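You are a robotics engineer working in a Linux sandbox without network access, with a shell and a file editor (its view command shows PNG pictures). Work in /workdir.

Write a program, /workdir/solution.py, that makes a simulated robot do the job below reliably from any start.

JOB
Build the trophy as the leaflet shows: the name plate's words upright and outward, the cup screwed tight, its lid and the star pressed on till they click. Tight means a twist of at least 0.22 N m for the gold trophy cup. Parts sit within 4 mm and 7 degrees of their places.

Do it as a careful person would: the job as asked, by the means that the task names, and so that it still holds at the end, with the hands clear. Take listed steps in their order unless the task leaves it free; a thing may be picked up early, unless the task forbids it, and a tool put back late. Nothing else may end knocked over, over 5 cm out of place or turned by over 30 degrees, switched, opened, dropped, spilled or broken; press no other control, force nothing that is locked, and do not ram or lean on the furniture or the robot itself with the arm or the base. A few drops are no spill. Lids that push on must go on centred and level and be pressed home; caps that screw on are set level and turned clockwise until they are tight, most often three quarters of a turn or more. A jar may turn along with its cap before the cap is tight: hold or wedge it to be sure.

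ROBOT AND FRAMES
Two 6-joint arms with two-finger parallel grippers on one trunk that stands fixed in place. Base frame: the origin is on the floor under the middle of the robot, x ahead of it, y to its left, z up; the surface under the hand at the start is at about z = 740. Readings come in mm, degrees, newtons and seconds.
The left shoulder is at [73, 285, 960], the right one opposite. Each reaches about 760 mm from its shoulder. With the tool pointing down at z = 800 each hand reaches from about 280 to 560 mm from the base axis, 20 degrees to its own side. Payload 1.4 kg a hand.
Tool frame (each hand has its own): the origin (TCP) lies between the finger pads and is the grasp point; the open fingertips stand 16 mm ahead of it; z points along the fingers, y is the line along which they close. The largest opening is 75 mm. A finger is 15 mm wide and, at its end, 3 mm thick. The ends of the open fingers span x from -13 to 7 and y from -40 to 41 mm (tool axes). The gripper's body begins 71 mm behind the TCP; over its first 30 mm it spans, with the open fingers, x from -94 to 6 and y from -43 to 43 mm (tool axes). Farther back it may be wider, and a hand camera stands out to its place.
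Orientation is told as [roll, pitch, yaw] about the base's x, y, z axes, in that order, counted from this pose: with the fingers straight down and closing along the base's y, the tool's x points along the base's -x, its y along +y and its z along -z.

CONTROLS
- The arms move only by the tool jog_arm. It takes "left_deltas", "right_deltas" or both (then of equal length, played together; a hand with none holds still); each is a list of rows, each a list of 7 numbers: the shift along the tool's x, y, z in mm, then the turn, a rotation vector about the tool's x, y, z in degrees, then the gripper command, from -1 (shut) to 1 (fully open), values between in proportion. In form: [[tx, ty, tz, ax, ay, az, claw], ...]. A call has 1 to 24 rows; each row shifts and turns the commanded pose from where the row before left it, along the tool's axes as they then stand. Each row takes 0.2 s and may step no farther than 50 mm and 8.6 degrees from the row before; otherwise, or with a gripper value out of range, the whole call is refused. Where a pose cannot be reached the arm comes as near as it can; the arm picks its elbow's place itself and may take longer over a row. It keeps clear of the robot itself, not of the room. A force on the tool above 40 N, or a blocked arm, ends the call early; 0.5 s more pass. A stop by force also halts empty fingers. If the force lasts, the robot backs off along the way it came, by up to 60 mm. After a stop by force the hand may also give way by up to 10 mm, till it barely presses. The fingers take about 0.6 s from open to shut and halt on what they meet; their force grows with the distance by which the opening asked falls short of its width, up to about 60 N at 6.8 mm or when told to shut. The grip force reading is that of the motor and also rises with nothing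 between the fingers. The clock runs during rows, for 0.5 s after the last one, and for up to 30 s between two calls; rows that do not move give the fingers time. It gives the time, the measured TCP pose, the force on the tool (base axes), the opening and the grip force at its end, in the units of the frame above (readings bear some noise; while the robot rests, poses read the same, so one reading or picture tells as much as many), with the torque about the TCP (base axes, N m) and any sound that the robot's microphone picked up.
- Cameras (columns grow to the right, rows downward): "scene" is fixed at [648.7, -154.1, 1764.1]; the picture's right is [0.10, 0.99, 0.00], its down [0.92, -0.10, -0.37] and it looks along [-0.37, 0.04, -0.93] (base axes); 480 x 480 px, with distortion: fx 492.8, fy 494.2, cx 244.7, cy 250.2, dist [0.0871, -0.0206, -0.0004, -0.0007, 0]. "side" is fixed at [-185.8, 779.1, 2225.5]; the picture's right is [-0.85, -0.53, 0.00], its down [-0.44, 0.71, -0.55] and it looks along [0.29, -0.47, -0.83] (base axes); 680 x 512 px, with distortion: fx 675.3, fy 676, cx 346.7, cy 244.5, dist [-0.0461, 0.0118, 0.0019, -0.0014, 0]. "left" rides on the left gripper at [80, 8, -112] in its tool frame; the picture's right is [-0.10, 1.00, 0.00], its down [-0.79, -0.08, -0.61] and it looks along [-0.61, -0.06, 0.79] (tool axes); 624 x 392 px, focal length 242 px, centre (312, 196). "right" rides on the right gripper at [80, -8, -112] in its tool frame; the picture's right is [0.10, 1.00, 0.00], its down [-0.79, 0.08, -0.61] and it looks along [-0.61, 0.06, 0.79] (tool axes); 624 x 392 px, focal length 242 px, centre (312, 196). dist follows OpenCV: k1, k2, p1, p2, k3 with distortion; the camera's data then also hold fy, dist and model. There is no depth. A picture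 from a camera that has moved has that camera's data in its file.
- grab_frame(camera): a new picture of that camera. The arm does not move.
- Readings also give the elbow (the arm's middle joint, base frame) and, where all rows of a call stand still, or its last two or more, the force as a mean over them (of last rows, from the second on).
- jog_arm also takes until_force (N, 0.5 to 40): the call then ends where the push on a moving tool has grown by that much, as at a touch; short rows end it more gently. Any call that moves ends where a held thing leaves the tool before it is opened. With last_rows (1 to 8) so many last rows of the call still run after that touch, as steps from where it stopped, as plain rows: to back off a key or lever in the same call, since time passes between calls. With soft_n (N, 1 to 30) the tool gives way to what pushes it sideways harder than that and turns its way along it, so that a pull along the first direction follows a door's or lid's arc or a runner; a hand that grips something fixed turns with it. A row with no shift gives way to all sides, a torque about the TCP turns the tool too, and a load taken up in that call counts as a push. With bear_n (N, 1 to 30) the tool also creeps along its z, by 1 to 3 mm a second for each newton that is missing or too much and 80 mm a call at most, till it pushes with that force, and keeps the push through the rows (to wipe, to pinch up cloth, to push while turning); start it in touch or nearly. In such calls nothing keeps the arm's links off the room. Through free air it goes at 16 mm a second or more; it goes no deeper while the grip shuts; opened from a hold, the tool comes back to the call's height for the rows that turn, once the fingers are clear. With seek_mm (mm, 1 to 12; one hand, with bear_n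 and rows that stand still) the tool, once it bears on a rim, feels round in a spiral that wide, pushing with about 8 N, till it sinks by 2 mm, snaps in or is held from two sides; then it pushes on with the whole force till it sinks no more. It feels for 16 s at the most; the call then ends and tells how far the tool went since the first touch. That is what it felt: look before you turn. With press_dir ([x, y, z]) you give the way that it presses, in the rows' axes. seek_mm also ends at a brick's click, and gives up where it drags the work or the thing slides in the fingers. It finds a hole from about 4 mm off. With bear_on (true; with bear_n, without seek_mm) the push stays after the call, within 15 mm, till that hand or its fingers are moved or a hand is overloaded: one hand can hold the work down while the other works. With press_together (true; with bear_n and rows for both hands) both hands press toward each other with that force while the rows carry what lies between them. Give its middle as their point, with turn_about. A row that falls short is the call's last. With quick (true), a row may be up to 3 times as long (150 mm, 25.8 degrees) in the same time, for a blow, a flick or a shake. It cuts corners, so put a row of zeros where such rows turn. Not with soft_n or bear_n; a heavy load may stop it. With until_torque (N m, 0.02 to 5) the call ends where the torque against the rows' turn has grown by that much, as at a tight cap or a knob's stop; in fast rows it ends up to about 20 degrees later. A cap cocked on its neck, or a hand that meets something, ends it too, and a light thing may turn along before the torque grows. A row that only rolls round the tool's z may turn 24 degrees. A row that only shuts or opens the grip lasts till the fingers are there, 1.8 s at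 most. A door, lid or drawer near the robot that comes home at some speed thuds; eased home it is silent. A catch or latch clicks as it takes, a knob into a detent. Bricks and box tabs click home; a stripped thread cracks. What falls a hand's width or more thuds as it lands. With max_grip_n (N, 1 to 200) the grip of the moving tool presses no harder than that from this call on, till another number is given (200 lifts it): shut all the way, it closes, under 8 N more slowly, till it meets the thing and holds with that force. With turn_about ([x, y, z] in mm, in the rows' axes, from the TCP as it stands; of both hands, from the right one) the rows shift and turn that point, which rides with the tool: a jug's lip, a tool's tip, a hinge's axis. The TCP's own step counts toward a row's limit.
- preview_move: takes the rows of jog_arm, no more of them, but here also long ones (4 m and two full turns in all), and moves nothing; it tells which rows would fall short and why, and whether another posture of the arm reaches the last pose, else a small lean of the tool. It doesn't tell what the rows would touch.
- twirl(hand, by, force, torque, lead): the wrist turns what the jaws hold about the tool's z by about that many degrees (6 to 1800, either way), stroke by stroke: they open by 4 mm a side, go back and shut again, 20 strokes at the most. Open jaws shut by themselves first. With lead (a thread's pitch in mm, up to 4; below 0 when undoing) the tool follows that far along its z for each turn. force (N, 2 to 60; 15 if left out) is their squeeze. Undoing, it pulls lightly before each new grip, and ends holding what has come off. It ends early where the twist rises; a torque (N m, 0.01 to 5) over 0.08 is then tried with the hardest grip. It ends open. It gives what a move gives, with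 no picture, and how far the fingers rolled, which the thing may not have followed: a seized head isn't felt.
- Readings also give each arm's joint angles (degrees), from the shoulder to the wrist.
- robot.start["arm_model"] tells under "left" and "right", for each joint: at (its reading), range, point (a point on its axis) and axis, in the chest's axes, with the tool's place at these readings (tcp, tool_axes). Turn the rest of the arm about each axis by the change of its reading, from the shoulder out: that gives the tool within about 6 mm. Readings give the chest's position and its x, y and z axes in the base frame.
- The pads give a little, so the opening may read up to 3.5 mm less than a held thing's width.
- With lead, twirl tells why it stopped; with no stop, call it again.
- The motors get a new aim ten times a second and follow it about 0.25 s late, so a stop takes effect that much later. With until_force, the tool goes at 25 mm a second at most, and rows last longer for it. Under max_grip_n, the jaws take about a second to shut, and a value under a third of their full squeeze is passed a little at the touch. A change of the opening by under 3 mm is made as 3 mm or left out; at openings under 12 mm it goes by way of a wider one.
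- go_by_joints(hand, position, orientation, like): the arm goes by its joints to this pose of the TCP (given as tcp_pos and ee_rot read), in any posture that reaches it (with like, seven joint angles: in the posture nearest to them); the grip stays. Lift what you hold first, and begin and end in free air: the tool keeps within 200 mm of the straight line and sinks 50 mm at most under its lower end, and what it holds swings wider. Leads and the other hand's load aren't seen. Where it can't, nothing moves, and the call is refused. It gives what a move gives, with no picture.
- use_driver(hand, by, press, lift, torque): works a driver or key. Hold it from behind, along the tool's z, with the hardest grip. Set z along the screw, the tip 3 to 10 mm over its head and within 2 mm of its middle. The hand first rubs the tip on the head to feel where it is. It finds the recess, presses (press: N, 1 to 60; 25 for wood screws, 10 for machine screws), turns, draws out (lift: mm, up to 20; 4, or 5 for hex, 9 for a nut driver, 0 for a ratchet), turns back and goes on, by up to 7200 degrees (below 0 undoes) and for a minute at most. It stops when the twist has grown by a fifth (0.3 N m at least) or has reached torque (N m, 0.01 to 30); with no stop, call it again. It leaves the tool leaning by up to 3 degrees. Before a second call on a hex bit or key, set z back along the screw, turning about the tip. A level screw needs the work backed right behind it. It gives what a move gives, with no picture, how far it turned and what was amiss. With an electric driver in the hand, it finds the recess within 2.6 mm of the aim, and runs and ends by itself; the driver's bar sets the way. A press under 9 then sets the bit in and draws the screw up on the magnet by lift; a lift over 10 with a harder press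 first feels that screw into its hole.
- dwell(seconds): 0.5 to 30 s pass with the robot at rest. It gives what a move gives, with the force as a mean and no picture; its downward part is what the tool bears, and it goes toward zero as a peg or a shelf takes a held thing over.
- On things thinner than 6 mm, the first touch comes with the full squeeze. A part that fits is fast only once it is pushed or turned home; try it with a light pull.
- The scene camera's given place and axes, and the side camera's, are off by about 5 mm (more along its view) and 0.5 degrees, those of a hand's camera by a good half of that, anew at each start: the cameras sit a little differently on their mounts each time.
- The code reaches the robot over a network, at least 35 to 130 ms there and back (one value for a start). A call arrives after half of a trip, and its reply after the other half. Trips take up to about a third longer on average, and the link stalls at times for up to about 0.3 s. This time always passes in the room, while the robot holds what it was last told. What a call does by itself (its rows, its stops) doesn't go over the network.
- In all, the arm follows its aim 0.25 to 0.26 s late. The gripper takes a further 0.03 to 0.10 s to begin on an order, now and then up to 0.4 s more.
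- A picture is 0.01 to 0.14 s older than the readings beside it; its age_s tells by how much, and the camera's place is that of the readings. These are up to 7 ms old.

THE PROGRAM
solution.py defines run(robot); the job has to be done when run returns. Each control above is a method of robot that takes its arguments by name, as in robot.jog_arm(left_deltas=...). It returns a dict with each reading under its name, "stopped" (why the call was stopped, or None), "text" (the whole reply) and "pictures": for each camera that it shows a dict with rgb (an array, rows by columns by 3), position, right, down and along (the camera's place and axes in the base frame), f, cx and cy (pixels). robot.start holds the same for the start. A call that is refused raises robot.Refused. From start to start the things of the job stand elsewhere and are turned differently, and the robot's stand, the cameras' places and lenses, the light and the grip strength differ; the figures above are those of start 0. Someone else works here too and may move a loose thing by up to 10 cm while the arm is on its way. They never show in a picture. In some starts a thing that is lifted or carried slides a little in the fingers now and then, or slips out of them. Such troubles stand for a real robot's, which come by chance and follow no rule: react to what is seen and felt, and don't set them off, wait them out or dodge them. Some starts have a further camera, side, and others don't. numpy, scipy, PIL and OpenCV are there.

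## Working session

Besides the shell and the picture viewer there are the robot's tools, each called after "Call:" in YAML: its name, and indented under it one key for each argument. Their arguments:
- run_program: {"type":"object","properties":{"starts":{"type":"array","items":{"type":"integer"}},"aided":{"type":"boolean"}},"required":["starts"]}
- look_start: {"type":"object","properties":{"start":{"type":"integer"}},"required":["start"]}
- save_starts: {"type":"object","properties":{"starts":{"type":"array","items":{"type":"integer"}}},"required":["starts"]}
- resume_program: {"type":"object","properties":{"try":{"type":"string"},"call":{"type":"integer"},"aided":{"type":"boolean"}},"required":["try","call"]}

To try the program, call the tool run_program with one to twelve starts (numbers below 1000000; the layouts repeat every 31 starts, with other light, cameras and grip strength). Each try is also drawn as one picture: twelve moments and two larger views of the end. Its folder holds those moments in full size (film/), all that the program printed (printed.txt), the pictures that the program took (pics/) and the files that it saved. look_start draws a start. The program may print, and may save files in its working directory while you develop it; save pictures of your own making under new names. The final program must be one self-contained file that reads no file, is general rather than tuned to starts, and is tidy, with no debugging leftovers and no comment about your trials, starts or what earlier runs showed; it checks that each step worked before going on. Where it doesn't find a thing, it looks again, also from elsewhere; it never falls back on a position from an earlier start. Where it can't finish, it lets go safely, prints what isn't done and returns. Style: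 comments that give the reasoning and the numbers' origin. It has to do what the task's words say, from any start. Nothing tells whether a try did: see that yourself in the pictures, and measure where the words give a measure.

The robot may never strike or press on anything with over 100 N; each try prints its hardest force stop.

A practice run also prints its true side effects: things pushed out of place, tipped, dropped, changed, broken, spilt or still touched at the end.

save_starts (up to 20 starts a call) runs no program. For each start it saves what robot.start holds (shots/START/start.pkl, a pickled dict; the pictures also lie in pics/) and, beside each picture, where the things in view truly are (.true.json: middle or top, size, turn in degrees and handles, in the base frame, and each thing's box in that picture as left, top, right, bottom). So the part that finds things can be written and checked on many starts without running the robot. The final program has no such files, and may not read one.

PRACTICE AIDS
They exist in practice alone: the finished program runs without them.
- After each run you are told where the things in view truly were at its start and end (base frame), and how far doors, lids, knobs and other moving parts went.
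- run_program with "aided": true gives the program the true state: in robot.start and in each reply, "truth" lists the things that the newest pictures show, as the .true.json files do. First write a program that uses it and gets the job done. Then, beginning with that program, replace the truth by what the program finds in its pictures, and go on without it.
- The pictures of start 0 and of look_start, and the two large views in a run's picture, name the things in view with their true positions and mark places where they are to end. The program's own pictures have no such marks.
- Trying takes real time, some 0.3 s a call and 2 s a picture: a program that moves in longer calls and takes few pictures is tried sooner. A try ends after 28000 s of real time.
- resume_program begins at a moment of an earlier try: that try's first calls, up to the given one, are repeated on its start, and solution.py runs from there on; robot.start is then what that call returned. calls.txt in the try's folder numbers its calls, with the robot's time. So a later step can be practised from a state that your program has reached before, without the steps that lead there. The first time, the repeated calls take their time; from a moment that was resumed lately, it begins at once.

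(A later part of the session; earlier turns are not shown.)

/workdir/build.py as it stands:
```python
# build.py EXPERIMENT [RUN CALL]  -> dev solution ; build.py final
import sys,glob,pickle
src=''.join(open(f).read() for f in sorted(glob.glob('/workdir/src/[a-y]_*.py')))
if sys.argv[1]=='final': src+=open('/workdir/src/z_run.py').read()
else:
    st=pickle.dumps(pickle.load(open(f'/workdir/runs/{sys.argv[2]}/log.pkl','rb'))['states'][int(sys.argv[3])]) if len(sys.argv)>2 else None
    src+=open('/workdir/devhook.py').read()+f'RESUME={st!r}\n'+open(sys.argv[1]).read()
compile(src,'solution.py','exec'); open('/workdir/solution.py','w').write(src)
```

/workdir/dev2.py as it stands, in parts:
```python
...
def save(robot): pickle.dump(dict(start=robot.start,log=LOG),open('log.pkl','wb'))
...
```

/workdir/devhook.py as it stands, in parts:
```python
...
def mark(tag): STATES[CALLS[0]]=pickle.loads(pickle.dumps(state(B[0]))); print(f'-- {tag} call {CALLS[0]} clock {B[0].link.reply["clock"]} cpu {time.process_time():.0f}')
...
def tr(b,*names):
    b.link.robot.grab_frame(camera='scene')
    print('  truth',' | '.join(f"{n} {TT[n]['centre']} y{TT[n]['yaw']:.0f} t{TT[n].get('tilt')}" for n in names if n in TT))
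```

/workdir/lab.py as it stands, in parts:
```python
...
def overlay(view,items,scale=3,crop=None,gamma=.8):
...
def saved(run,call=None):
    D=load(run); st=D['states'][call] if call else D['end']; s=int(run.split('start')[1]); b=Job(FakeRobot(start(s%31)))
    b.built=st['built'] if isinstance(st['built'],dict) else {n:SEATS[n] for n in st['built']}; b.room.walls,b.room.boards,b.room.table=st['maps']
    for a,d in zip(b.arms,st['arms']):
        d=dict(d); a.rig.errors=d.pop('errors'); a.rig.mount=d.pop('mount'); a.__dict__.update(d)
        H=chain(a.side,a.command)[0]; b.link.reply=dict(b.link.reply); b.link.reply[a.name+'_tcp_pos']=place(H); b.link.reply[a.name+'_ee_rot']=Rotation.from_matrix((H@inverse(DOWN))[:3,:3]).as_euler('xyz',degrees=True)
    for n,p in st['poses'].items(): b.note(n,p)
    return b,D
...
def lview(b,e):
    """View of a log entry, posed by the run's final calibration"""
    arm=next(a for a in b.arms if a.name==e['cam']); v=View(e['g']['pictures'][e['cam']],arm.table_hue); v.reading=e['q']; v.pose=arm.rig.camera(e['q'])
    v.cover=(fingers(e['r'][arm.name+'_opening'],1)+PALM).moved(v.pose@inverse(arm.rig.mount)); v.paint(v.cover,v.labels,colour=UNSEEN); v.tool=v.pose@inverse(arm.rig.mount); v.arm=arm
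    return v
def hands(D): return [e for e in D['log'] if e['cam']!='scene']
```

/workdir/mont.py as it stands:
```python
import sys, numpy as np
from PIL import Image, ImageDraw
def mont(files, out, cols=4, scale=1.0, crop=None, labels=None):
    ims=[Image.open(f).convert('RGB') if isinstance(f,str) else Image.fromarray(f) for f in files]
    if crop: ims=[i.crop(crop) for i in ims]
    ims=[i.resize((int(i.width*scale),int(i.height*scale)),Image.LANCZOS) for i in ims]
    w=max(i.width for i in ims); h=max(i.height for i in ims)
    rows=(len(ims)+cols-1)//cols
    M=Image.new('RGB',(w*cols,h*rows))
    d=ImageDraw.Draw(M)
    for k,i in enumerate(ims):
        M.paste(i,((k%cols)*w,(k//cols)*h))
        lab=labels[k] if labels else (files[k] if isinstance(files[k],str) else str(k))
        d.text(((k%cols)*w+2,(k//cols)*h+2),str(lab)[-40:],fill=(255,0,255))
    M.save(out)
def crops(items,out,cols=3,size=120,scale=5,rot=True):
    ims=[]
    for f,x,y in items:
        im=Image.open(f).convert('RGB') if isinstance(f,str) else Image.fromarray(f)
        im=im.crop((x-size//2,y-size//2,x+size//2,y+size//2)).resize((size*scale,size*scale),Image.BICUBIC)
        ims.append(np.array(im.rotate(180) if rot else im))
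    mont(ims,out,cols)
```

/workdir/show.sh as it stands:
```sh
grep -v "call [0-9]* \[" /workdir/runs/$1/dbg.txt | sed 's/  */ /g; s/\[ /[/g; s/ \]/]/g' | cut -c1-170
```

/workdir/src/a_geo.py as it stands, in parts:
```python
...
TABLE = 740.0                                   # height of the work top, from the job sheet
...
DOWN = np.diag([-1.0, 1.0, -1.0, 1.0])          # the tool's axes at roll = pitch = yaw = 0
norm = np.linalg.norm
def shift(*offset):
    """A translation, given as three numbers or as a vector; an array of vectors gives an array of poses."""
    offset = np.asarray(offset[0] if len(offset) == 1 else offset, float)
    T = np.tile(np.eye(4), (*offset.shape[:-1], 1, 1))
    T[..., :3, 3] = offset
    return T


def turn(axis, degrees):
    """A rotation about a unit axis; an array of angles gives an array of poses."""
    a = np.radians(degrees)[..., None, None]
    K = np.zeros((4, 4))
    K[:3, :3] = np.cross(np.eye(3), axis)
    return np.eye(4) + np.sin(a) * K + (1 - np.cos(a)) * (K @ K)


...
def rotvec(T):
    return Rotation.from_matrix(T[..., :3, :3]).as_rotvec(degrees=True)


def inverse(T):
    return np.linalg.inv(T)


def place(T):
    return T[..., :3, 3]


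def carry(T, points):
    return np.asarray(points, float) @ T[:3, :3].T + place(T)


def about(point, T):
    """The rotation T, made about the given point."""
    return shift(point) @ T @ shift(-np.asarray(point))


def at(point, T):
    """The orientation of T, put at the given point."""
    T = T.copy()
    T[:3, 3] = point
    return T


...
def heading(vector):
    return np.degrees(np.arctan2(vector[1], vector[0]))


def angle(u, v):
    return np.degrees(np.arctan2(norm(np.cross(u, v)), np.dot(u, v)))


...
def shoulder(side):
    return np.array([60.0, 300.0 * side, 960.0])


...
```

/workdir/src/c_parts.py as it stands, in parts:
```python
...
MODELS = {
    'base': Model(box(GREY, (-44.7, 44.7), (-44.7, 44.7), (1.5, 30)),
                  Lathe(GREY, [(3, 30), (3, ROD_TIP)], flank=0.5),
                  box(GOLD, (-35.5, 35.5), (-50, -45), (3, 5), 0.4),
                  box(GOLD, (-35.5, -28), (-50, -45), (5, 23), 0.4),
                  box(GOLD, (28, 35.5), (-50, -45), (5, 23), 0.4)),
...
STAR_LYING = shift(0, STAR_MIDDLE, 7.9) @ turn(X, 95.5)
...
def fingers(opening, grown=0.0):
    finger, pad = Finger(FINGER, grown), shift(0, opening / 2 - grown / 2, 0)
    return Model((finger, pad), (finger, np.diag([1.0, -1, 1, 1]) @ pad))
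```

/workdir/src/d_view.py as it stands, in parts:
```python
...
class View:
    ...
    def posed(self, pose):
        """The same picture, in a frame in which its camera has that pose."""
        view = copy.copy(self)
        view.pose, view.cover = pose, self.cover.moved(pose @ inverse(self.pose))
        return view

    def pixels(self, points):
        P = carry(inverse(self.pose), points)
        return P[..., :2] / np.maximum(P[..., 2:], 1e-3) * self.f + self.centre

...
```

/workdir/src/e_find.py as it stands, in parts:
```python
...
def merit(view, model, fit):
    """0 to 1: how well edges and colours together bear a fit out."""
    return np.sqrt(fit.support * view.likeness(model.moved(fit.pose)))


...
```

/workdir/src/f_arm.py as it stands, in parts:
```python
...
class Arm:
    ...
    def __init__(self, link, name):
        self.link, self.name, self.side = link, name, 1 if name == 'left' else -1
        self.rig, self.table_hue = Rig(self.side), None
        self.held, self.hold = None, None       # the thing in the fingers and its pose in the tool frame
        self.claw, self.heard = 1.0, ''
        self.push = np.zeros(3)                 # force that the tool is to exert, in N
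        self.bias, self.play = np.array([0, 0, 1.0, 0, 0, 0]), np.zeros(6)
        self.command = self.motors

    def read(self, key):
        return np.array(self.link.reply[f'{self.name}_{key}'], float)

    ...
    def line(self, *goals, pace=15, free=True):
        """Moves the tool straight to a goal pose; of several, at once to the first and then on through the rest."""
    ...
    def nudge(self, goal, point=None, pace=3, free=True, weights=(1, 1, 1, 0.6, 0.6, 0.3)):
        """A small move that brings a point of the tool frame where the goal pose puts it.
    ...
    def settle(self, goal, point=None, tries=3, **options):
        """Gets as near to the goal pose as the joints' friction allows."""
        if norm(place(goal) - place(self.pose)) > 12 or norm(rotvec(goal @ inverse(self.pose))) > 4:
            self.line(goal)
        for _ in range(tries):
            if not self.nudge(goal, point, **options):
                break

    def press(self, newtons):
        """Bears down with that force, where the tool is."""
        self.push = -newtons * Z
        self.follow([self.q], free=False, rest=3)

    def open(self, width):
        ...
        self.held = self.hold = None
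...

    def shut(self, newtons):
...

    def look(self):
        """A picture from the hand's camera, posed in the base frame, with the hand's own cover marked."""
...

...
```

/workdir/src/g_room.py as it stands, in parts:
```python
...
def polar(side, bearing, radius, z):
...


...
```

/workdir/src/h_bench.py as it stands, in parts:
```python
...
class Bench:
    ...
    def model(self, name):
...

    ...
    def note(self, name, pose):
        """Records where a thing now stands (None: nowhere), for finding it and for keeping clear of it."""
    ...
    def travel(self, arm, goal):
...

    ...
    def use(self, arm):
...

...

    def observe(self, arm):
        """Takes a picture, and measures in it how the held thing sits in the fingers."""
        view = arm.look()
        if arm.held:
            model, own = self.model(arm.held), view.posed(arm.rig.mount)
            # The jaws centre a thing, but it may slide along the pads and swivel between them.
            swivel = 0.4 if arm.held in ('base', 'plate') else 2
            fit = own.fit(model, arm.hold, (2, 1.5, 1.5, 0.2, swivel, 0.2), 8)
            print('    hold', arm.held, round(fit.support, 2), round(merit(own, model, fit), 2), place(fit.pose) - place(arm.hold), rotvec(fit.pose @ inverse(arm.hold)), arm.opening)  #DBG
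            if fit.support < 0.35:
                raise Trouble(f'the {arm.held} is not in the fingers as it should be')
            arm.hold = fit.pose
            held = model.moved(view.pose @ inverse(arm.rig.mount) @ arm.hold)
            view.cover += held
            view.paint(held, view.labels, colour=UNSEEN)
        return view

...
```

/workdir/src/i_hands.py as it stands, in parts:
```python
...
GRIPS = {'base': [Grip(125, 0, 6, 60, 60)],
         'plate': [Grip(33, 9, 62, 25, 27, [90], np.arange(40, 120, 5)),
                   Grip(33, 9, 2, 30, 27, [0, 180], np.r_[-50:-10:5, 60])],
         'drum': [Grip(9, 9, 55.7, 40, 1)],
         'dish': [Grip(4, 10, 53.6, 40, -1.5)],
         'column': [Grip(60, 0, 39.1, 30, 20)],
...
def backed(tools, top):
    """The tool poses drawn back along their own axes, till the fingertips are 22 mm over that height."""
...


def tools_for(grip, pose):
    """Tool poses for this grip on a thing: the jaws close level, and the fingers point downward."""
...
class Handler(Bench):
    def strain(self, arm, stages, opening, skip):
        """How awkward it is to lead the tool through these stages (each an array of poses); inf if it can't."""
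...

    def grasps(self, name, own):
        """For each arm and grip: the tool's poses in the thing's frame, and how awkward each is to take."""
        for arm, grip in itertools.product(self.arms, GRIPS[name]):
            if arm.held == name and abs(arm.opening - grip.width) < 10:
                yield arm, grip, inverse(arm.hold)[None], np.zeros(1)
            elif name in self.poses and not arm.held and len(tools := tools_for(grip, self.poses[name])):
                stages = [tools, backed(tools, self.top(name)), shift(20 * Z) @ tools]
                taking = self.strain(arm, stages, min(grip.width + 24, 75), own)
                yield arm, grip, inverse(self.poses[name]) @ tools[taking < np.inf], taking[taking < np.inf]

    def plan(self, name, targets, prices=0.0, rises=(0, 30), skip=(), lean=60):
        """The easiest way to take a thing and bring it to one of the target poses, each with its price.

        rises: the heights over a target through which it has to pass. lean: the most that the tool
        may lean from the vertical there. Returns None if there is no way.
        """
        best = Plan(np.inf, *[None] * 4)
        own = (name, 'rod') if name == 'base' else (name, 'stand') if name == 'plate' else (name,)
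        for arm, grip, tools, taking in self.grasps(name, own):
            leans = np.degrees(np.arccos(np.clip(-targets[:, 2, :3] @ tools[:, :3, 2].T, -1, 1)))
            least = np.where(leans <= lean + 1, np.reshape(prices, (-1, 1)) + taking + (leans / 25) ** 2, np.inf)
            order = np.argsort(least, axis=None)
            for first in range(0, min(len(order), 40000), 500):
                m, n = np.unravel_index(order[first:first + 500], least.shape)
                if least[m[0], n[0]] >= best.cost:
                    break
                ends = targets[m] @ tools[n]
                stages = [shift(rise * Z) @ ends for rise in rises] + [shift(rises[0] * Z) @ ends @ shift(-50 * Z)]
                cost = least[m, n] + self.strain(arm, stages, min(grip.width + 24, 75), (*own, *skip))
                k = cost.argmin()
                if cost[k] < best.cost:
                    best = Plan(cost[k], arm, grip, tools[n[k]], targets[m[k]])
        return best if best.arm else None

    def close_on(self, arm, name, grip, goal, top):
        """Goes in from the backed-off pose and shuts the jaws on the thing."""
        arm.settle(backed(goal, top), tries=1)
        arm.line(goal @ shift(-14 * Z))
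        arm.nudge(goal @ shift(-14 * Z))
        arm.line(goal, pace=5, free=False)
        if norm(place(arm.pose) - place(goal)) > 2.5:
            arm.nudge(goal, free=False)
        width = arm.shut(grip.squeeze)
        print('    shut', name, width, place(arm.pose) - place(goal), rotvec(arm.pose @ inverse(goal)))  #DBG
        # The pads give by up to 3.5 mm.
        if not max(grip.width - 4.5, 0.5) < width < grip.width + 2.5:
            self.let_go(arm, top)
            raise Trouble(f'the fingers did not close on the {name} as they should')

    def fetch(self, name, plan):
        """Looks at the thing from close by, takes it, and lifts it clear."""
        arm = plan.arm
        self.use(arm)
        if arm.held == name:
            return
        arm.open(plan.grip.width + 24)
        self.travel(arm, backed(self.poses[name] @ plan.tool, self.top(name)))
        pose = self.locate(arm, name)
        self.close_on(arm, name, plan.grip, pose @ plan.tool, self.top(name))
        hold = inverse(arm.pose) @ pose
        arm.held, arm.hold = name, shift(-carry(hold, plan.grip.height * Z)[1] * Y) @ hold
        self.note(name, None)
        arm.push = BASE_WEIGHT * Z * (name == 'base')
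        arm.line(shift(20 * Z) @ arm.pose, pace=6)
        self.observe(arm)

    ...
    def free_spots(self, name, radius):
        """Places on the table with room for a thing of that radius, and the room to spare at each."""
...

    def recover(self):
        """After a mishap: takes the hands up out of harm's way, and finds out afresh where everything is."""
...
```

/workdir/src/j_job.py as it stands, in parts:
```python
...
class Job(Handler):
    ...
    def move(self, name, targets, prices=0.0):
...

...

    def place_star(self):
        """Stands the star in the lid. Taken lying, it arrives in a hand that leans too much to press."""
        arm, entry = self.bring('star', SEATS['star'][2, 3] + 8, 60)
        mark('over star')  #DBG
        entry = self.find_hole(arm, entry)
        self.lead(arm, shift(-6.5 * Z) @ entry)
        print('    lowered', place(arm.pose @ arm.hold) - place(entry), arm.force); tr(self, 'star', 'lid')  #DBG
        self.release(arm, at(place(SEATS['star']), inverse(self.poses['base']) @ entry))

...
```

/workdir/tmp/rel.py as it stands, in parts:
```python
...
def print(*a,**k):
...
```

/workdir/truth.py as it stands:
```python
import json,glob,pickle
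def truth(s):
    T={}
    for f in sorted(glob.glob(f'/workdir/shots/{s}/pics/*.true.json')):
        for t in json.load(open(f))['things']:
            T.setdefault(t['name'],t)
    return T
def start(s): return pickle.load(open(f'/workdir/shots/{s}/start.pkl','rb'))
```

```bash
cd /workdir; cp -r src tmp/src_041; python - <<'E'
import re
def sub(f,a,b):
    s=open(f).read(); assert s.count(a)==1,(f,a,s.count(a)); open(f,'w').write(s.replace(a,b))
f='src/f_arm.py'
sub(f,"""        self.held, self.hold = None, None       # the thing in the fingers and its pose in the tool frame
""","""        self.held, self.hold = None, None       # the thing in the fingers and its pose in the tool frame
        self.pads = np.zeros(3)                 # the point of that thing between the pads, in its own frame
""")
f='src/h_bench.py'
sub(f,"""    def observe(self, arm):
""","""    def observe(self, arm, doubt=0):
""")
sub(f,"""            fit = own.fit(model, arm.hold, (2, 1.5, 1.5, 0.2, swivel, 0.2), 8)
""","""            fits = []
            for degrees in (0, 7, -7, 15, -15, 24, -24, 34, -34, 45, -45):
                if not fits or abs(degrees) <= doubt or max(fit.support for fit in fits) < 0.55 and arm.held != 'base':
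                    guess = about(carry(arm.hold, arm.pads), turn(Y, degrees)) @ arm.hold
                    fits.append(own.fit(model, guess, (2, 1.5, 1.5, 0.2, swivel, 0.2), 8))
            fit = max(fits, key=lambda fit: merit(own, model, fit))
            if len(fits) > 1: print('    fits', [(round(merit(own, model, f), 2), round(rotvec(f.pose @ inverse(arm.hold))[1])) for f in fits])  #DBG
""")
f='src/i_hands.py'
sub(f,"""    def grasps(self, name, own):""","""    def grasps(self, name, own, arms, grips):""")
sub(f,"itertools.product(self.arms, GRIPS[name]):\n            if arm.held == name","itertools.product(arms, grips):\n            if arm.held == name")
sub(f,"rises=(0, 30), skip=(), lean=60):","rises=(0, 30), skip=(), lean=60, arms=None, grips=None):")
sub(f,"self.grasps(name, own):","self.grasps(name, own, arms or self.arms, grips or GRIPS[name]):")
sub(f,"""        arm.line(goal @ shift(-14 * Z))
        arm.nudge(goal @ shift(-14 * Z))
        arm.line(goal, pace=5, free=False)
""","""        # The last mm go straight down: fingertips that meet the table stay where they meet it.
        near = shift(8 * Z) @ goal @ shift(-5 * Z)
        arm.line(near)
        arm.settle(near, tries=2)
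        arm.line(near, shift(5 * Z) @ goal, goal, pace=3, free=False)
""")
sub(f,"""        self.note(name, None)
        arm.push = BASE""","""        arm.pads = plan.grip.height * Z
        self.note(name, None)
        arm.push = BASE""")
E
cat > x8.py <<'E'
def experiment(b):
    arm=min(b.arms,key=lambda arm: norm(place(b.poses['base'])-shoulder(arm.side)))
    b.use(arm); b.recover(); tr(b,'star','base')
    print('  arm',arm.name,place(b.poses['star']),heading(b.poses['star'][:3,2]),heading(place(b.poses['star'])-shoulder(arm.side)),norm((place(b.poses['star'])-shoulder(arm.side))[:2]))
    b.right_star(arm); mark('righted')
E
python - <<'E'
exec(open('/workdir/lab.py').read())
b,D=saved('041_start8',646)
print({k:place(v) for k,v in b.poses.items()}, heading(b.poses['star'][:3,2]), heading(b.poses['base'][:3,0]))
# where can the leaning pick be done?  rows: radius ; columns: direction of star's top relative to the outward direction
arm=b.arms[0]; b.room.posts={}; b.room.walls[:]=999; b.room.boards=b.room.walls
for leans in ([60],[65]):
  grip=GRIPS['star'][0]._replace(leans=np.array(leans))
  print(leans,'      ',' '.join(f'{a:4d}' for a in range(-180,180,15)))
  for r in range(240,620,40):
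    row=[]
    for a in range(-180,180,15):
        P=shift(polar(1,-25,r,TABLE))@turn(Z,-25+a+90)@STAR_LYING
        t=tools_for(grip,P)
        c=b.strain(arm,[t,backed(t,TABLE+15),shift(20*Z)@t],60,()).min() if len(t) else np.inf
        row.append(c)
    print(r,'      ',' '.join('   .' if c==np.inf else f'{c:4.1f}' for c in row))
print(heading((turn(Z,90)@STAR_LYING)[:3,2]))
E
```

```text
{'stand': array([578.24, -19.64, 740.  ]), 'star': array([ 567.88, -285.97,  747.9 ]), 'base': array([ 303.27, -160.02,  740.  ])} 112.7257776725355 -153.17292206052022
[60]        -180 -165 -150 -135 -120 -105  -90  -75  -60  -45  -30  -15    0   15   30   45   60   75   90  105  120  135  150  165
240           .    .    .    .    .    .    .  1.1  0.7  0.4  0.2  0.1  0.1  0.1  0.3  0.5  0.9  1.3  1.8  2.3  2.9  3.8    .    .
280           .    .    .    .    .  3.4  1.6  1.1  0.7  0.4  0.6  2.0  2.8  2.0  0.6  0.5  0.9  1.4  1.9  2.5  3.0  4.1    .    .
320           .    .    .  7.0  2.8  2.3  1.7  1.2  0.7  1.8    .    .    .    .    .  1.8  0.9  1.4  2.0  2.6  3.1  7.2    .    .
360           .    .    .    .  2.9  2.3  1.7  1.2  1.7    .    .    .    .    .    .    .  1.8  1.5  2.0  2.6  3.2    .    .    .
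400           .    .    .    .  2.9  2.4  1.8  1.3    .    .    .    .    .    .    .    .    .  1.5  2.1  2.7  3.2    .    .    .
440           .    .    .    .  2.9  2.4  1.9    .    .    .    .    .    .    .    .    .    .    .  2.1  2.7  3.2    .    .    .
480           .    .    .    .  3.1  2.5  1.9    .    .    .    .    .    .    .    .    .    .    .  2.2  2.8  3.3    .    .    .
520           .    .    .    .  3.5  2.5    .    .    .    .    .    .    .    .    .    .    .    .    .  2.8  3.7    .    .    .
560           .    .    .    .  4.0    .    .    .    .    .    .    .    .    .    .    .    .    .    .    .  4.2    .    .    .
600           .    .    .    .  4.6    .    .    .    .    .    .    .    .    .    .    .    .    .    .    .  4.8    .    .    .
[65]        -180 -165 -150 -135 -120 -105  -90  -75  -60  -45  -30  -15    0   15   30   45   60   75   90  105  120  135  150  165
240           .    .    .    .    .    .    .  0.8  0.5  0.3  0.1  0.0  0.0  0.1  0.2  0.4  0.7  1.0  1.4  1.8  2.3  3.0    .    .
280           .    .    .    .    .  1.9  1.3  0.9  0.6  0.3  0.1  0.0  0.0  0.1  0.2  0.4  0.7  1.1  1.5  2.0  2.5  4.5    .    .
320           .    .    .  7.7  2.4  1.9  1.4  1.0  0.6  0.3  1.1  3.6  4.9  3.5  1.1  0.5  0.8  1.2  1.6  2.1  2.6  8.0    .    .
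360           .    .    .    .  2.5  2.0  1.5  1.0  0.7  3.3    .    .    .    .    .  3.3  0.8  1.3  1.7  2.2  2.7    .    .    .
400           .    .    .    .  2.5  2.0  1.6  1.1  4.0    .    .    .    .    .    .    .  3.9  1.3  1.8  2.3  2.8    .    .    .
440           .    .    .    .  2.6  2.1  1.6  1.9    .    .    .    .    .    .    .    .    .  1.9  1.9  2.4  2.8    .    .    .
480           .    .    .    .  2.9  2.2  1.7    .    .    .    .    .    .    .    .    .    .    .  1.9  2.4  3.1    .    .    .
520           .    .    .    .  3.3  2.2    .    .    .    .    .    .    .    .    .    .    .    .    .  2.4  3.5    .    .    .
560           .    .    .    .  3.9    .    .    .    .    .    .    .    .    .    .    .    .    .    .    .  4.0    .    .    .
600           .    .    .    .  4.4    .    .    .    .    .    .    .    .    .    .    .    .    .    .    .  4.5    .    .    .
-6.3611093629270335e-15
```

```bash
cd /workdir; python - <<'E'
def sub(f,a,b):
    s=open(f).read(); assert s.count(a)==1,(f,a,s.count(a)); open(f,'w').write(s.replace(a,b))
f='src/j_job.py'
sub(f,"""    def place_star(self):
""","""    def right_star(self, arm):
        \"\"\"Takes the lying star by its side points, and swivels it between the pads to point along the fingers.

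        It is held lightly and stood on its peg, and the hand swings up over it.
        \"\"\"
        grip = GRIPS['star'][0]._replace(leans=np.array([60, 65]), squeeze=SQ)
        for _ in range(3):
            spots, spare = self.free_spots('star', 45)
            prices = ((norm((spots - shoulder(arm.side))[:, :2], axis=1) - 470) / 60) ** 2 + (np.maximum(60 - spare, 0) / 20) ** 2
            stands = np.array([shift(spot) @ turn(Z, heading(spot - shoulder(arm.side))) @ turn(Y, 5) @ turn(Z, -90) for spot in spots])
            plan = self.plan('star', stands, prices, arms=[arm], grips=[grip])
            if plan:
                break
            spots, spare = self.free_spots('star', 45)
            prices = ((norm((spots - shoulder(arm.side))[:, :2], axis=1) - 370) / 40) ** 2 + (np.maximum(100 - spare, 0) / 20) ** 2
            lying = np.array([shift(spot) @ turn(Z, heading(spot - shoulder(arm.side)) + 90 + a) @ STAR_LYING for spot in spots for a in (-75, 75)])
            self.move('star', lying, np.repeat(prices, 2))
        print('  vault', plan.cost, place(plan.target), angle(plan.tool[:3, 2], -Z))  #DBG
        self.fetch('star', plan)
        mark('fetched')  #DBG
        self.vault(arm, place(plan.target))

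    def vault(self, arm, spot):
        frame = shift(spot) @ turn(Z, heading(spot - shoulder(arm.side)))

        def tool(lean, slant):
            pivot = carry(frame @ turn(Y, -slant), arm.pads)
            return shift(pivot) @ at((0, 0, 0), frame) @ turn(Y, -lean) @ DOWN @ shift(-carry(arm.hold, arm.pads))

        def swivel():
            return np.degrees(np.arctan2(-arm.hold[0, 2], -arm.hold[2, 2]))

        lean = min(swivel() + 8, 56)
        self.travel(arm, shift(20 * Z) @ tool(lean, lean - swivel()))
        self.observe(arm)
        start = tool(lean, lean - swivel())
        print('    swivel', swivel(), carry(arm.hold, arm.pads), arm.opening)  #DBG
        arm.settle(shift(8 * Z) @ start, tries=1)
        arm.line(shift(-2 * Z) @ start, pace=3, free=False)
        print('    down', place(arm.pose @ arm.hold) - spot, arm.force); tr(self, 'star')  #DBG
        arm.press(PUSH)
        print('    pressed', place(arm.pose @ arm.hold) - spot, arm.force, rotvec(arm.pose @ inverse(start))); tr(self, 'star')  #DBG
        path = [tool(lean, s) for s in np.linspace(lean - swivel(), 8, 4)] + [tool(a, 8) for a in np.linspace(lean, 23, 9)[1:]]
        for k in range(0, 11, 3):
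            arm.line(*path[k:k + 4], pace=4, free=False)
            print('    swung', place(arm.pose) - place(path[k:k + 4][-1]), rotvec(arm.pose @ inverse(path[k:k + 4][-1])), arm.force, arm.opening); tr(self, 'star')  #DBG
        arm.press(0)
        arm.hold = about(carry(arm.hold, arm.pads), turn(Y, 15 - swivel())) @ arm.hold
        arm.line(shift(30 * Z) @ arm.pose)
        self.observe(arm, 45)
        print('    swivel', swivel(), carry(arm.hold, arm.pads), arm.opening); tr(self, 'star')  #DBG
        arm.shut(60)
        self.observe(arm, 10)
        print('    swivel', swivel(), carry(arm.hold, arm.pads), arm.opening); tr(self, 'star')  #DBG

    def place_star(self):
""")
E
sed -i '1i SQ,PUSH=8,5' x8.py; python build.py x8.py 041_start8 646; python - <<'E'
exec(open('/workdir/lab.py').read())
H=about((0,0,9),turn(Y,40))@inverse(shift(0,0,35.9)@turn(Z,90)@DOWN@shift(0,0,-9))
print(np.degrees(np.arctan2(-H[0,2],-H[2,2])), place(H))
H=inverse(shift(0,0,35.9)@turn(Z,90)@turn(Y,-60)@DOWN@shift(0,0,-9))
print(np.degrees(np.arctan2(-H[0,2],-H[2,2])), place(H))
T=turn(Y, 5) @ turn(Z, -90)@inverse(H); print(T[:3,2], place(T))
E
```

```text
40.0 [23.08  0.   36.5 ]
59.99999999999999 [31.09 -0.   26.95]
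[ 0.82  0.   -0.57] [-4.24  0.   40.93]
```

Call:
resume_program:
  try: "041_start8"
  call: 646
  aided: true

```text
start 8: the program ran to its end; ended at 1158 s after 69 calls; force stops 1, the hardest at 40 N; side effects: none; picture: runs/042_start8/film.png
truly, at the start (base frame, mm): trophy base middle [316.0, -122.0, 824.0], turned 13.0 degrees; silver name plate middle [580.0, 2.0, 763.0], turned -71.0 degrees; white marble drum middle [336.0, 79.0, 749.0], turned 4.0 degrees; gold column dish middle [489.0, -349.0, 746.0], turned -119.0 degrees; blue column middle [456.0, 321.0, 775.0], turned 109.0 degrees; silver column top middle [361.0, -422.0, 748.0], turned -136.0 degrees; gold cup stem middle [448.0, -67.0, 754.0], turned 97.0 degrees; gold trophy cup middle [464.0, -247.0, 769.0], turned 40.0 degrees; gold cup lid middle [614.0, -383.0, 755.0], turned -8.0 degrees; red star middle [567.0, -265.0, 746.0], turned -158.0 degrees; parts stand middle [589.0, -21.0, 747.0], turned -71.0 degrees
truly, at the end (base frame, mm): trophy base middle [310.0, -159.0, 824.0], turned -153.0 degrees; silver name plate middle [291.0, -119.0, 764.0], turned -153.0 degrees; white marble drum middle [311.0, -161.0, 779.0], turned -30.0 degrees; gold column dish middle [311.0, -161.0, 794.0], turned -94.0 degrees; blue column middle [311.0, -161.0, 827.0], turned 25.0 degrees; silver column top middle [311.0, -161.0, 864.0], turned -101.0 degrees; gold cup stem middle [311.0, -162.0, 885.0], turned 82.0 degrees; gold trophy cup middle [311.0, -161.0, 928.0], turned -144.0 degrees; gold cup lid middle [311.0, -161.0, 967.0], turned 38.0 degrees; red star middle [422.0, -385.0, 746.0], turned 154.0 degrees; parts stand middle [587.0, -22.0, 747.0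], turned -71.0 degrees; leaflet middle [788.0, -131.0, 873.0], turned -88.0 degrees
experiment>right_star AttributeError("'NoneType' object has no attribute 'cost'")
```

```bash
cd /workdir; ./show.sh 042_start8 | tail -60; grep "call [0-9]* \[" runs/042_start8/dbg.txt | cut -c1-250 | tail
```

```text
[655] sight base 0.76 0.69 [-0.21 -0.54 2.06] [0.07 0.22 -0.2]
[655] sight stand 0.79 0.68 [0.65 0.17 0.06] [0.01 -0. 0.17]
[655] sight star 0.71 0.67 [0.71 -0.01 -0.07] [0. -0. -1.59]
[656] truth star [567.0, -265.0, 746.0] y-158 t95 | base [310.0, -159.0, 824.0] y-153 t0
[656] arm right [568.59 -285.98 747.9] 111.13652846064052 1.5794892849360285 508.7852959372058
[656] move star right 2.2 [406.13 -406.6 747.9] 152.47119229084848 95.0
[659] sight star 0.7 0.73 [0.16 -0.1 0.38] [0.03 0.01 1.14]
[666] shut star 35.3 [-1.57 -0.62 2.8] [1.25 0.64 0.93]
[668] fits [(np.float64(0.66), -4), (np.float64(0.57), 7), (np.float64(0.67), -6)]
[668] hold star 0.56 0.67 [-0.67 -0.92 2.84] [0.01 -6.38 -0.12] 35.0
[671] hold star 0.57 0.66 [0.07 0.17 -1.04] [0. 1.3 -0.07] 35.0
[677] sight star 0.72 0.74 [-3. -0.61 1.] [0.02 -0. 2.39]
[677] move star right 1.4 [406.13 -406.6 747.9] 152.47119229084848 95.0
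[680] sight star 0.7 0.74 [1.28 -0.41 1.16] [0.03 -0.01 -0.2]
[687] shut star 35.2 [-1.15 0.35 3.03] [-0.23 0.34 -0.07]
[689] hold star 0.7 0.75 [1.55 -0.54 -0.11] [0.01 -1.54 -0.22] 35.0
[691] hold star 0.72 0.76 [0.01 -0.11 0.] [-0.01 -0.18 -0.16] 35.0
[697] sight star 0.69 0.73 [-3.56 1.68 1.12] [0.02 -0.02 1.32]
[697] move star right 1.4 [406.13 -406.6 747.9] 152.47119229084848 95.0
[700] sight star 0.72 0.74 [1.49 -0.49 1.31] [0.02 -0.02 0.34]
[705] shut star 35.3 [-1.03 0.23 2.83] [0.03 0.31 0.67]
[707] hold star 0.67 0.73 [0.83 -0.22 0.8] [0.06 -1.28 -0.29] 35.0
[709] hold star 0.67 0.74 [0.1 -0.07 -0.26] [0.06 -0.09 -0.26] 35.0
[715] sight star 0.7 0.74 [-2.93 0.45 1.05] [0.02 -0.02 1.72]
[715] Traceback (most recent call last):
 File "solution.py", line 1972, in run
 experiment(b)
 ~~~~~~~~~~^^^
 File "solution.py", line 1985, in experiment
 b.right_star(arm); mark('righted')
 ~~~~~~~~~~~~^^^^^
 File "solution.py", line 1812, in right_star
 print(' vault', plan.cost, place(plan.target), angle(plan.tool[:3, 2], -Z)) #DBG
 ^^^^^^^^^
AttributeError: 'NoneType' object has no attribute 'cost'

[715] experiment>right_star AttributeError("'NoneType' object has no attribute 'cost'")
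```

```bash
cd /workdir; python - <<'E'
exec(open('/workdir/lab.py').read())
b,D=saved('042_start8'); self=b; arm=b.arms[1]
grip = GRIPS['star'][0]._replace(leans=np.array([60, 65]))
print([(g[2].shape,g[3]) for g in b.grasps('star',('star',),[arm],[grip])])
tool=list(b.grasps('star',('star',),[arm],[grip]))[0][2][0]
spots, spare = self.free_spots('star', 45)
stands = np.array([shift(spot) @ turn(Z, heading(spot - shoulder(arm.side))) @ turn(Y, 5) @ turn(Z, -90) for spot in spots])
T=stands[100]@tool; print(tool,T)
E
```

```text
[((2, 4, 4), array([1.4, 1.2]))]
[[ 0.    1.   -0.    0.  ]
 [ 0.5  -0.   -0.87  9.18]
 [-0.87 -0.   -0.5  40.31]
 [ 0.    0.    0.    1.  ]] [[  0.16   0.92  -0.35 304.84]
 [  0.39  -0.38  -0.84 291.7 ]
 [ -0.91  -0.    -0.42 779.35]
 [  0.     0.     0.     1.  ]]
```

```bash
cd /workdir; sed -i 's/@ turn(Y, 5) @ turn(Z, -90) for spot/@ turn(Y, 5) @ turn(Z, 90) for spot/' src/j_job.py; python build.py x8.py 041_start8 646; echo ok
```

```text
ok
```

Call:
resume_program:
  try: "041_start8"
  call: 646
  aided: true

```text
start 8: the program ran to its end; ended at 1121 s after 33 calls; force stops 0; side effects: none; picture: runs/043_start8/film.png
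truly, at the start (base frame, mm): trophy base middle [316.0, -122.0, 824.0], turned 13.0 degrees; silver name plate middle [580.0, 2.0, 763.0], turned -71.0 degrees; white marble drum middle [336.0, 79.0, 749.0], turned 4.0 degrees; gold column dish middle [489.0, -349.0, 746.0], turned -119.0 degrees; blue column middle [456.0, 321.0, 775.0], turned 109.0 degrees; silver column top middle [361.0, -422.0, 748.0], turned -136.0 degrees; gold cup stem middle [448.0, -67.0, 754.0], turned 97.0 degrees; gold trophy cup middle [464.0, -247.0, 769.0], turned 40.0 degrees; gold cup lid middle [614.0, -383.0, 755.0], turned -8.0 degrees; red star middle [567.0, -265.0, 746.0], turned -158.0 degrees; parts stand middle [589.0, -21.0, 747.0], turned -71.0 degrees
truly, at the end (base frame, mm): trophy base middle [310.0, -159.0, 824.0], turned -153.0 degrees; silver name plate middle [291.0, -119.0, 764.0], turned -153.0 degrees; white marble drum middle [311.0, -161.0, 779.0], turned -30.0 degrees; gold column dish middle [311.0, -161.0, 794.0], turned -94.0 degrees; blue column middle [311.0, -161.0, 827.0], turned 25.0 degrees; silver column top middle [311.0, -161.0, 864.0], turned -101.0 degrees; gold cup stem middle [311.0, -162.0, 885.0], turned 82.0 degrees; gold trophy cup middle [311.0, -161.0, 928.0], turned -144.0 degrees; gold cup lid middle [311.0, -161.0, 967.0], turned 38.0 degrees; red star middle [532.0, -401.0, 746.0], turned 111.0 degrees; parts stand middle [587.0, -22.0, 747.0], turned -71.0 degrees; ribbon spool middle [810.0, -620.0, 754.0], turned -83.0 degrees; leaflet middle [788.0, -131.0, 873.0], turned -88.0 degrees
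experiment>right_star>vault>line>_traced>follow>send Trouble('the right arm stopped: stopped in row 6 (right hand): the held thing left the tool; the commanded pose is now the measured one')
```

```bash
cd /workdir; ./show.sh 043_start8 | tail -60; grep "call [0-9]* \[" runs/043_start8/dbg.txt | cut -c1-250 | tail
```

```text
[655] sight base 0.77 0.7 [-0.36 -0.77 2.47] [0.05 0.22 -0.12]
[655] sight stand 0.78 0.68 [0.49 0.66 0.1] [0.01 -0. 0.44]
[655] sight star 0.76 0.7 [1.28 0.32 -0.] [0. -0. -1.38]
[656] truth star [567.0, -265.0, 746.0] y-158 t95 | base [310.0, -159.0, 824.0] y-153 t0
[656] arm right [569.16 -285.65 747.9] 111.34725387422772 1.6147101126200532 509.36374499761587
[656] vault 7.497912850911436 [520. -400. 740.] 59.99999999999999
[660] sight star 0.79 0.79 [-1.13 0.85 0.] [-0. -0. 0.98]
[667] shut star 35.4 [2.23 1. 4.83] [0.03 0.52 0.5]
[669] fits [(np.float64(0.54), 0), (np.float64(0.49), 6), (np.float64(0.52), -7), (np.float64(0.49), 16), (np.float64(0.52), -14), (np.float64(0.54), 24), (np.float64(0.5
[669] hold star 0.4 0.54 [6.74 1.01 -12.55] [-0.02 24.34 0.03] 35.3
[669] -- fetched call 669 clock 1102.2 cpu 2
[672] fits [(np.float64(0.5), -1), (np.float64(0.49), 7), (np.float64(0.48), -6), (np.float64(0.49), 17), (np.float64(0.48), -16), (np.float64(0.44), 19), (np.float64(0.4
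[672] hold star 0.36 0.5 [-0.83 -0.08 1.54] [-0.03 -1.35 0.07] 35.3
[672] swivel 83.21795966952428 [-2.06 0.87 16.73] 35.3
[674] down [2.83 -0.65 1.63] [-0.6 -0.6 2.6]
[675] truth star [542.0, -404.0, 764.0] y78 t11
[676] pressed [-4.82 -1.2 -5.58] [0.38 -0.96 3.14] [-0.24 1.26 -0.63]
[677] truth star [538.0, -405.0, 764.0] y75 t20
[679] Traceback (most recent call last):
 File "solution.py", line 1972, in run
 experiment(b)
 ~~~~~~~~~~^^^
 File "solution.py", line 1985, in experiment
 b.right_star(arm); mark('righted')
 ~~~~~~~~~~~~^^^^^
 File "solution.py", line 1815, in right_star
 self.vault(arm, place(plan.target))
 ~~~~~~~~~~^^^^^^^^^^^^^^^^^^^^^^^^^
 File "solution.py", line 1839, in vault
 arm.line(*path[k:k + 4], pace=4, free=False)
 ~~~~~~~~^^^^^^^^^^^^^^^^^^^^^^^^^^^^^^^^^^^^
 File "solution.py", line 915, in line
 self.follow(path, free)
 ~~~~~~~~~~~^^^^^^^^^^^^
 File "solution.py", line 1960, in _traced
 try: _follow(a,path,free,rest)
 ~~~~~~~^^^^^^^^^^^^^^^^^^
 File "solution.py", line 893, in follow
 self.send(commands, rest)
 ~~~~~~~~~^^^^^^^^^^^^^^^^
 File "solution.py", line 870, in send
 raise Trouble(f'the {self.name} arm stopped: {reply["stopped"] or short[0]}')
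<run_path>.Trouble: the right arm stopped: stopped in row 6 (right hand): the held thing left the tool; the commanded pose is now the measured one

[679] experiment>right_star>vault>line>_traced>follow>send Trouble('the right arm stopped: stopped in row 6 (right hand): the held thing left the tool; the commanded pose
[678]    call 678 ['stopped in row 6 (right hand): the held thing left the tool; the commanded pose is now the measured one']
```

```bash
cd /workdir; cat > tmp/holdpics.py <<'E'
exec(open('/workdir/lab.py').read())
run=sys.argv[1]; calls=[int(c) for c in sys.argv[2:]]
b,D=saved(run); ims=[]
H=hands(D)
for i,e in enumerate(H):
    if e['call'] in calls:
        v=lview(b,e); own=v.posed(v.arm.rig.mount)
        items=[]
        if e['held']: items=[(b.model(e['held']),e['hold'])]
        uv=own.pixels([0,0,15.])
        ims.append(overlay(own,items,4,(uv[0],uv[1],60)))
from PIL import Image
Image.fromarray(np.hstack(ims)).save('/workdir/tmp/o.png')
E
python tmp/holdpics.py 043_start8 660 669 672
```

```text
(no output)
```

View /workdir/tmp/o.png

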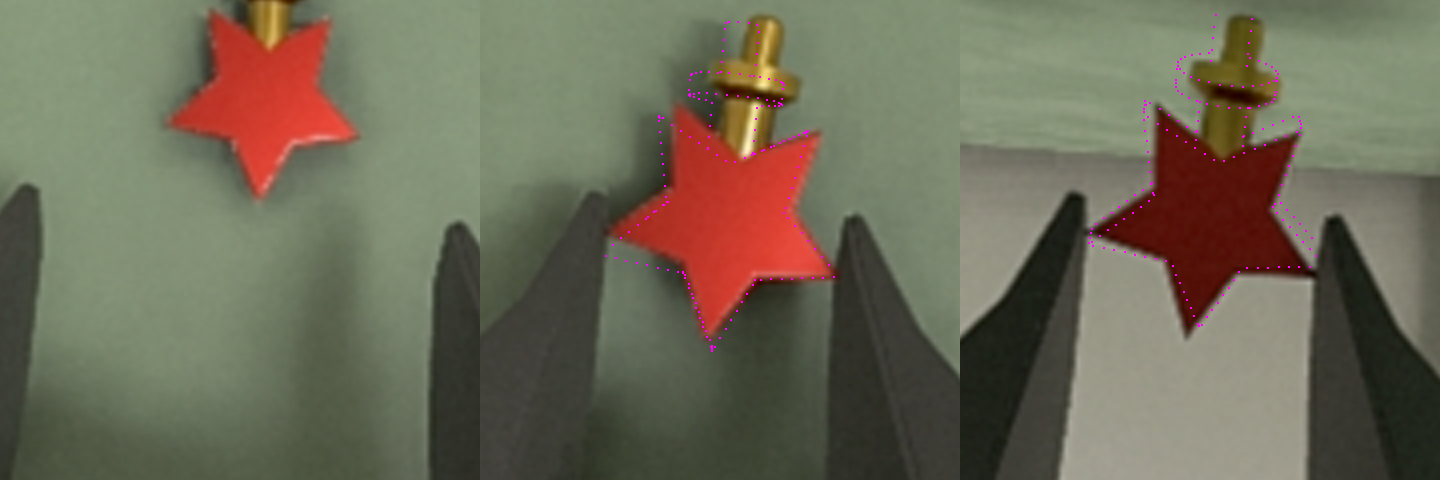

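```bash
cd /workdir; cat > tmp/t1.py <<'E'
exec(open('/workdir/lab.py').read())
b,D=saved('043_start8'); H=hands(D)
e0=[e for e in H if e['call']==669][0]
model=MODELS['star']; ims=[]
for c in (669,672):
    e=[e for e in H if e['call']==c][0]
    v=lview(b,e); own=v.posed(v.arm.rig.mount); hold=e0['hold']
    best=[]
    for spread in ((2,1.5,2,4,4,4),(2,1,2,6,3,6)):
      for sw in (0,10,-10,20,-20):
        g=about(carry(hold,35.9*Z),turn(Y,sw))@hold
        f=own.fit(model,g,spread,8); f=own.fit(model,f.pose,spread)
        P=f.pose; print(c,sw,round(f.support,2),round(merit(own,model,f),2),'L',round(np.degrees(np.arctan2(-P[0,2],-P[2,2])),1),'xaxis',P[:3,0],'pad',carry(P,35.9*Z),'peg',place(P)); best.append(f)
    f=max(best,key=lambda f:f.support); uv=own.pixels([0,0,15.]); ims.append(overlay(own,[(model,f.pose)],5,(uv[0],uv[1]-10,50)))
from PIL import Image
Image.fromarray(np.hstack(ims)).save('/workdir/tmp/o.png')
E
python tmp/t1.py
```

```text
669 0 0.77 0.79 L 57.7 xaxis [-0.11  0.99 -0.02] pad [-1.13 -0.11 12.71] peg [29.06  3.56 31.78]
669 10 0.77 0.78 L 64.3 xaxis [-0.08  0.99 -0.08] pad [-1.19 -0.05 13.51] peg [30.96  3.77 29.02]
669 -10 0.78 0.79 L 56.7 xaxis [-0.1   0.99 -0.04] pad [-0.94 -0.11 12.28] peg [28.91  3.62 31.88]
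669 20 0.73 0.76 L 65.7 xaxis [-0.09  0.99 -0.06] pad [-1.22 -0.09 13.73] peg [31.32  3.72 28.41]
669 -20 0.77 0.79 L 55.9 xaxis [-0.1   0.99 -0.04] pad [-0.94 -0.09 12.26] peg [28.61  3.65 32.3 ]
669 0 0.76 0.78 L 58.3 xaxis [-0.11  0.99 -0.02] pad [-1.22 -0.17 13.01] peg [29.16  3.54 31.76]
669 10 0.78 0.79 L 64.4 xaxis [-0.08  0.99 -0.08] pad [-1.14 -0.09 13.46] peg [31.04  3.82 28.88]
669 -10 0.78 0.79 L 56.2 xaxis [-0.1   0.99 -0.04] pad [-0.9  -0.09 12.22] peg [28.78  3.65 32.07]
669 20 0.73 0.76 L 67.6 xaxis [-0.08  0.99 -0.07] pad [-1.15 -0.03 13.73] peg [31.86  3.63 27.36]
669 -20 0.74 0.77 L 53.6 xaxis [-0.07  0.99 -0.09] pad [-0.61  0.05 11.6 ] peg [28.13  3.9  32.78]
672 0 0.88 0.81 L 58.8 xaxis [-0.1   0.99 -0.04] pad [-1.95 -0.04 14.43] peg [28.58  3.71 32.94]
672 10 0.86 0.81 L 59.5 xaxis [-0.1   0.99 -0.04] pad [-1.98 -0.01 14.53] peg [28.77  3.78 32.66]
672 -10 0.87 0.81 L 56.8 xaxis [-0.09  0.99 -0.05] pad [-1.76 -0.   13.91] peg [28.12  3.73 33.46]
672 20 0.85 0.8 L 61.7 xaxis [-0.09  0.99 -0.06] pad [-1.96  0.05 14.66] peg [29.47  3.79 31.6 ]
672 -20 0.87 0.81 L 56.6 xaxis [-0.09  0.99 -0.05] pad [-1.77 -0.   13.93] peg [28.04  3.72 33.58]
672 0 0.88 0.81 L 58.8 xaxis [-0.1   0.99 -0.03] pad [-1.98 -0.04 14.47] peg [28.58  3.72 32.94]
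672 10 0.85 0.8 L 60.5 xaxis [-0.09  0.99 -0.06] pad [-2.05  0.04 14.7 ] peg [29.01  3.77 32.31]
672 -10 0.87 0.81 L 56.6 xaxis [-0.09  0.99 -0.05] pad [-1.73 -0.   13.86] peg [28.07  3.74 33.52]
672 20 0.74 0.75 L 67.4 xaxis [-0.09  0.99 -0.04] pad [-1.92  0.01 15.15] peg [31.05  3.69 28.88]
672 -20 0.87 0.81 L 55.8 xaxis [-0.08  0.99 -0.06] pad [-1.68  0.   13.73] peg [27.84  3.76 33.81]
```

View /workdir/tmp/o.png

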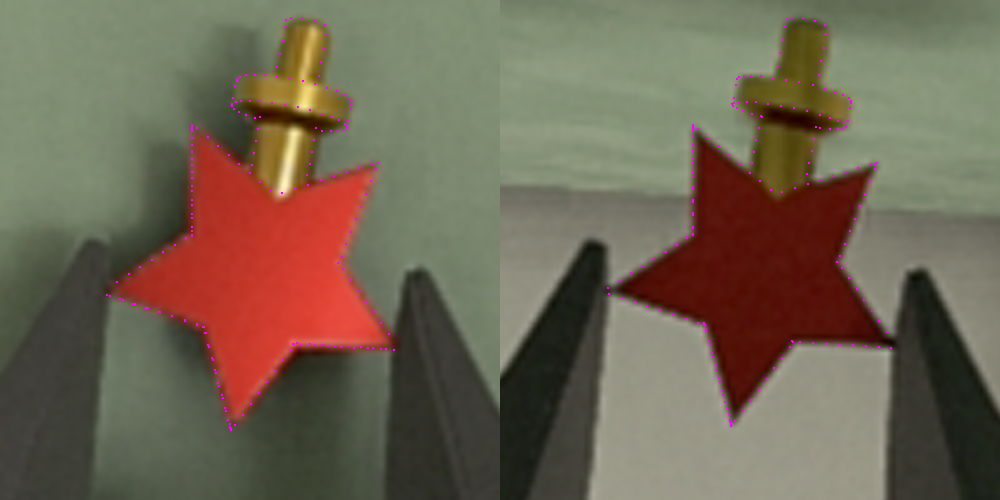

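```bash
cd /workdir; python - <<'E'
def sub(f,a,b):
    s=open(f).read(); assert s.count(a)==1,(f,a,s.count(a)); open(f,'w').write(s.replace(a,b))
f='src/h_bench.py'
sub(f,"""            swivel = 0.4 if arm.held in ('base', 'plate') else 2
""","""            turns = {'base': (0.2, 0.4, 0.2), 'plate': (0.2, 0.4, 0.2), 'star': (3, 2, 3)}.get(arm.held, (0.2, 2, 0.2))
""")
sub(f,"(2, 1.5, 1.5, 0.2, swivel, 0.2), 8))","(2, 1.5, 1.5, *turns), 8))")
sub(f,"[(round(merit(own, model, f), 2), round(rotvec","[(round(float(merit(own, model, f)), 2), round(rotvec")
f='src/j_job.py'
s=open(f).read()
s=s.replace("print('    swivel', swivel(), carry(arm.hold, arm.pads), arm.opening)","print('    swivel', swivel(), carry(arm.hold, arm.pads), arm.hold[:3, 0], arm.opening)")
s=s.replace("rotvec(arm.pose @ inverse(path[k:k + 4][-1])), arm.force, arm.opening); tr(self, 'star')","rotvec(arm.pose @ inverse(path[k:k + 4][-1])), arm.force, arm.opening); tr(self, 'star'); arm.look()")
open(f,'w').write(s)
E
python build.py x8.py 041_start8 646; echo ok
```

```text
ok
```

Call:
resume_program:
  try: "041_start8"
  call: 646
  aided: true

```text
start 8: the program ran to its end; ended at 1132 s after 50 calls; force stops 0; side effects: tr star is still touched; picture: runs/044_start8/film.png
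truly, at the start (base frame, mm): trophy base middle [316.0, -122.0, 824.0], turned 13.0 degrees; silver name plate middle [580.0, 2.0, 763.0], turned -71.0 degrees; white marble drum middle [336.0, 79.0, 749.0], turned 4.0 degrees; gold column dish middle [489.0, -349.0, 746.0], turned -119.0 degrees; blue column middle [456.0, 321.0, 775.0], turned 109.0 degrees; silver column top middle [361.0, -422.0, 748.0], turned -136.0 degrees; gold cup stem middle [448.0, -67.0, 754.0], turned 97.0 degrees; gold trophy cup middle [464.0, -247.0, 769.0], turned 40.0 degrees; gold cup lid middle [614.0, -383.0, 755.0], turned -8.0 degrees; red star middle [567.0, -265.0, 746.0], turned -158.0 degrees; parts stand middle [589.0, -21.0, 747.0], turned -71.0 degrees
truly, at the end (base frame, mm): trophy base middle [310.0, -159.0, 824.0], turned -153.0 degrees; silver name plate middle [291.0, -119.0, 764.0], turned -153.0 degrees; white marble drum middle [311.0, -161.0, 779.0], turned -30.0 degrees; gold column dish middle [311.0, -161.0, 794.0], turned -94.0 degrees; blue column middle [311.0, -161.0, 827.0], turned 25.0 degrees; silver column top middle [311.0, -161.0, 864.0], turned -101.0 degrees; gold cup stem middle [311.0, -162.0, 885.0], turned 82.0 degrees; gold trophy cup middle [311.0, -161.0, 928.0], turned -144.0 degrees; gold cup lid middle [311.0, -161.0, 967.0], turned 38.0 degrees; red star middle [524.0, -400.0, 796.0], turned 77.0 degrees; ribbon spool middle [810.0, -620.0, 754.0], turned -83.0 degrees; leaflet middle [788.0, -131.0, 873.0], turned -88.0 degrees; parts stand middle [587.0, -22.0, 747.0], turned -71.0 degrees
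```

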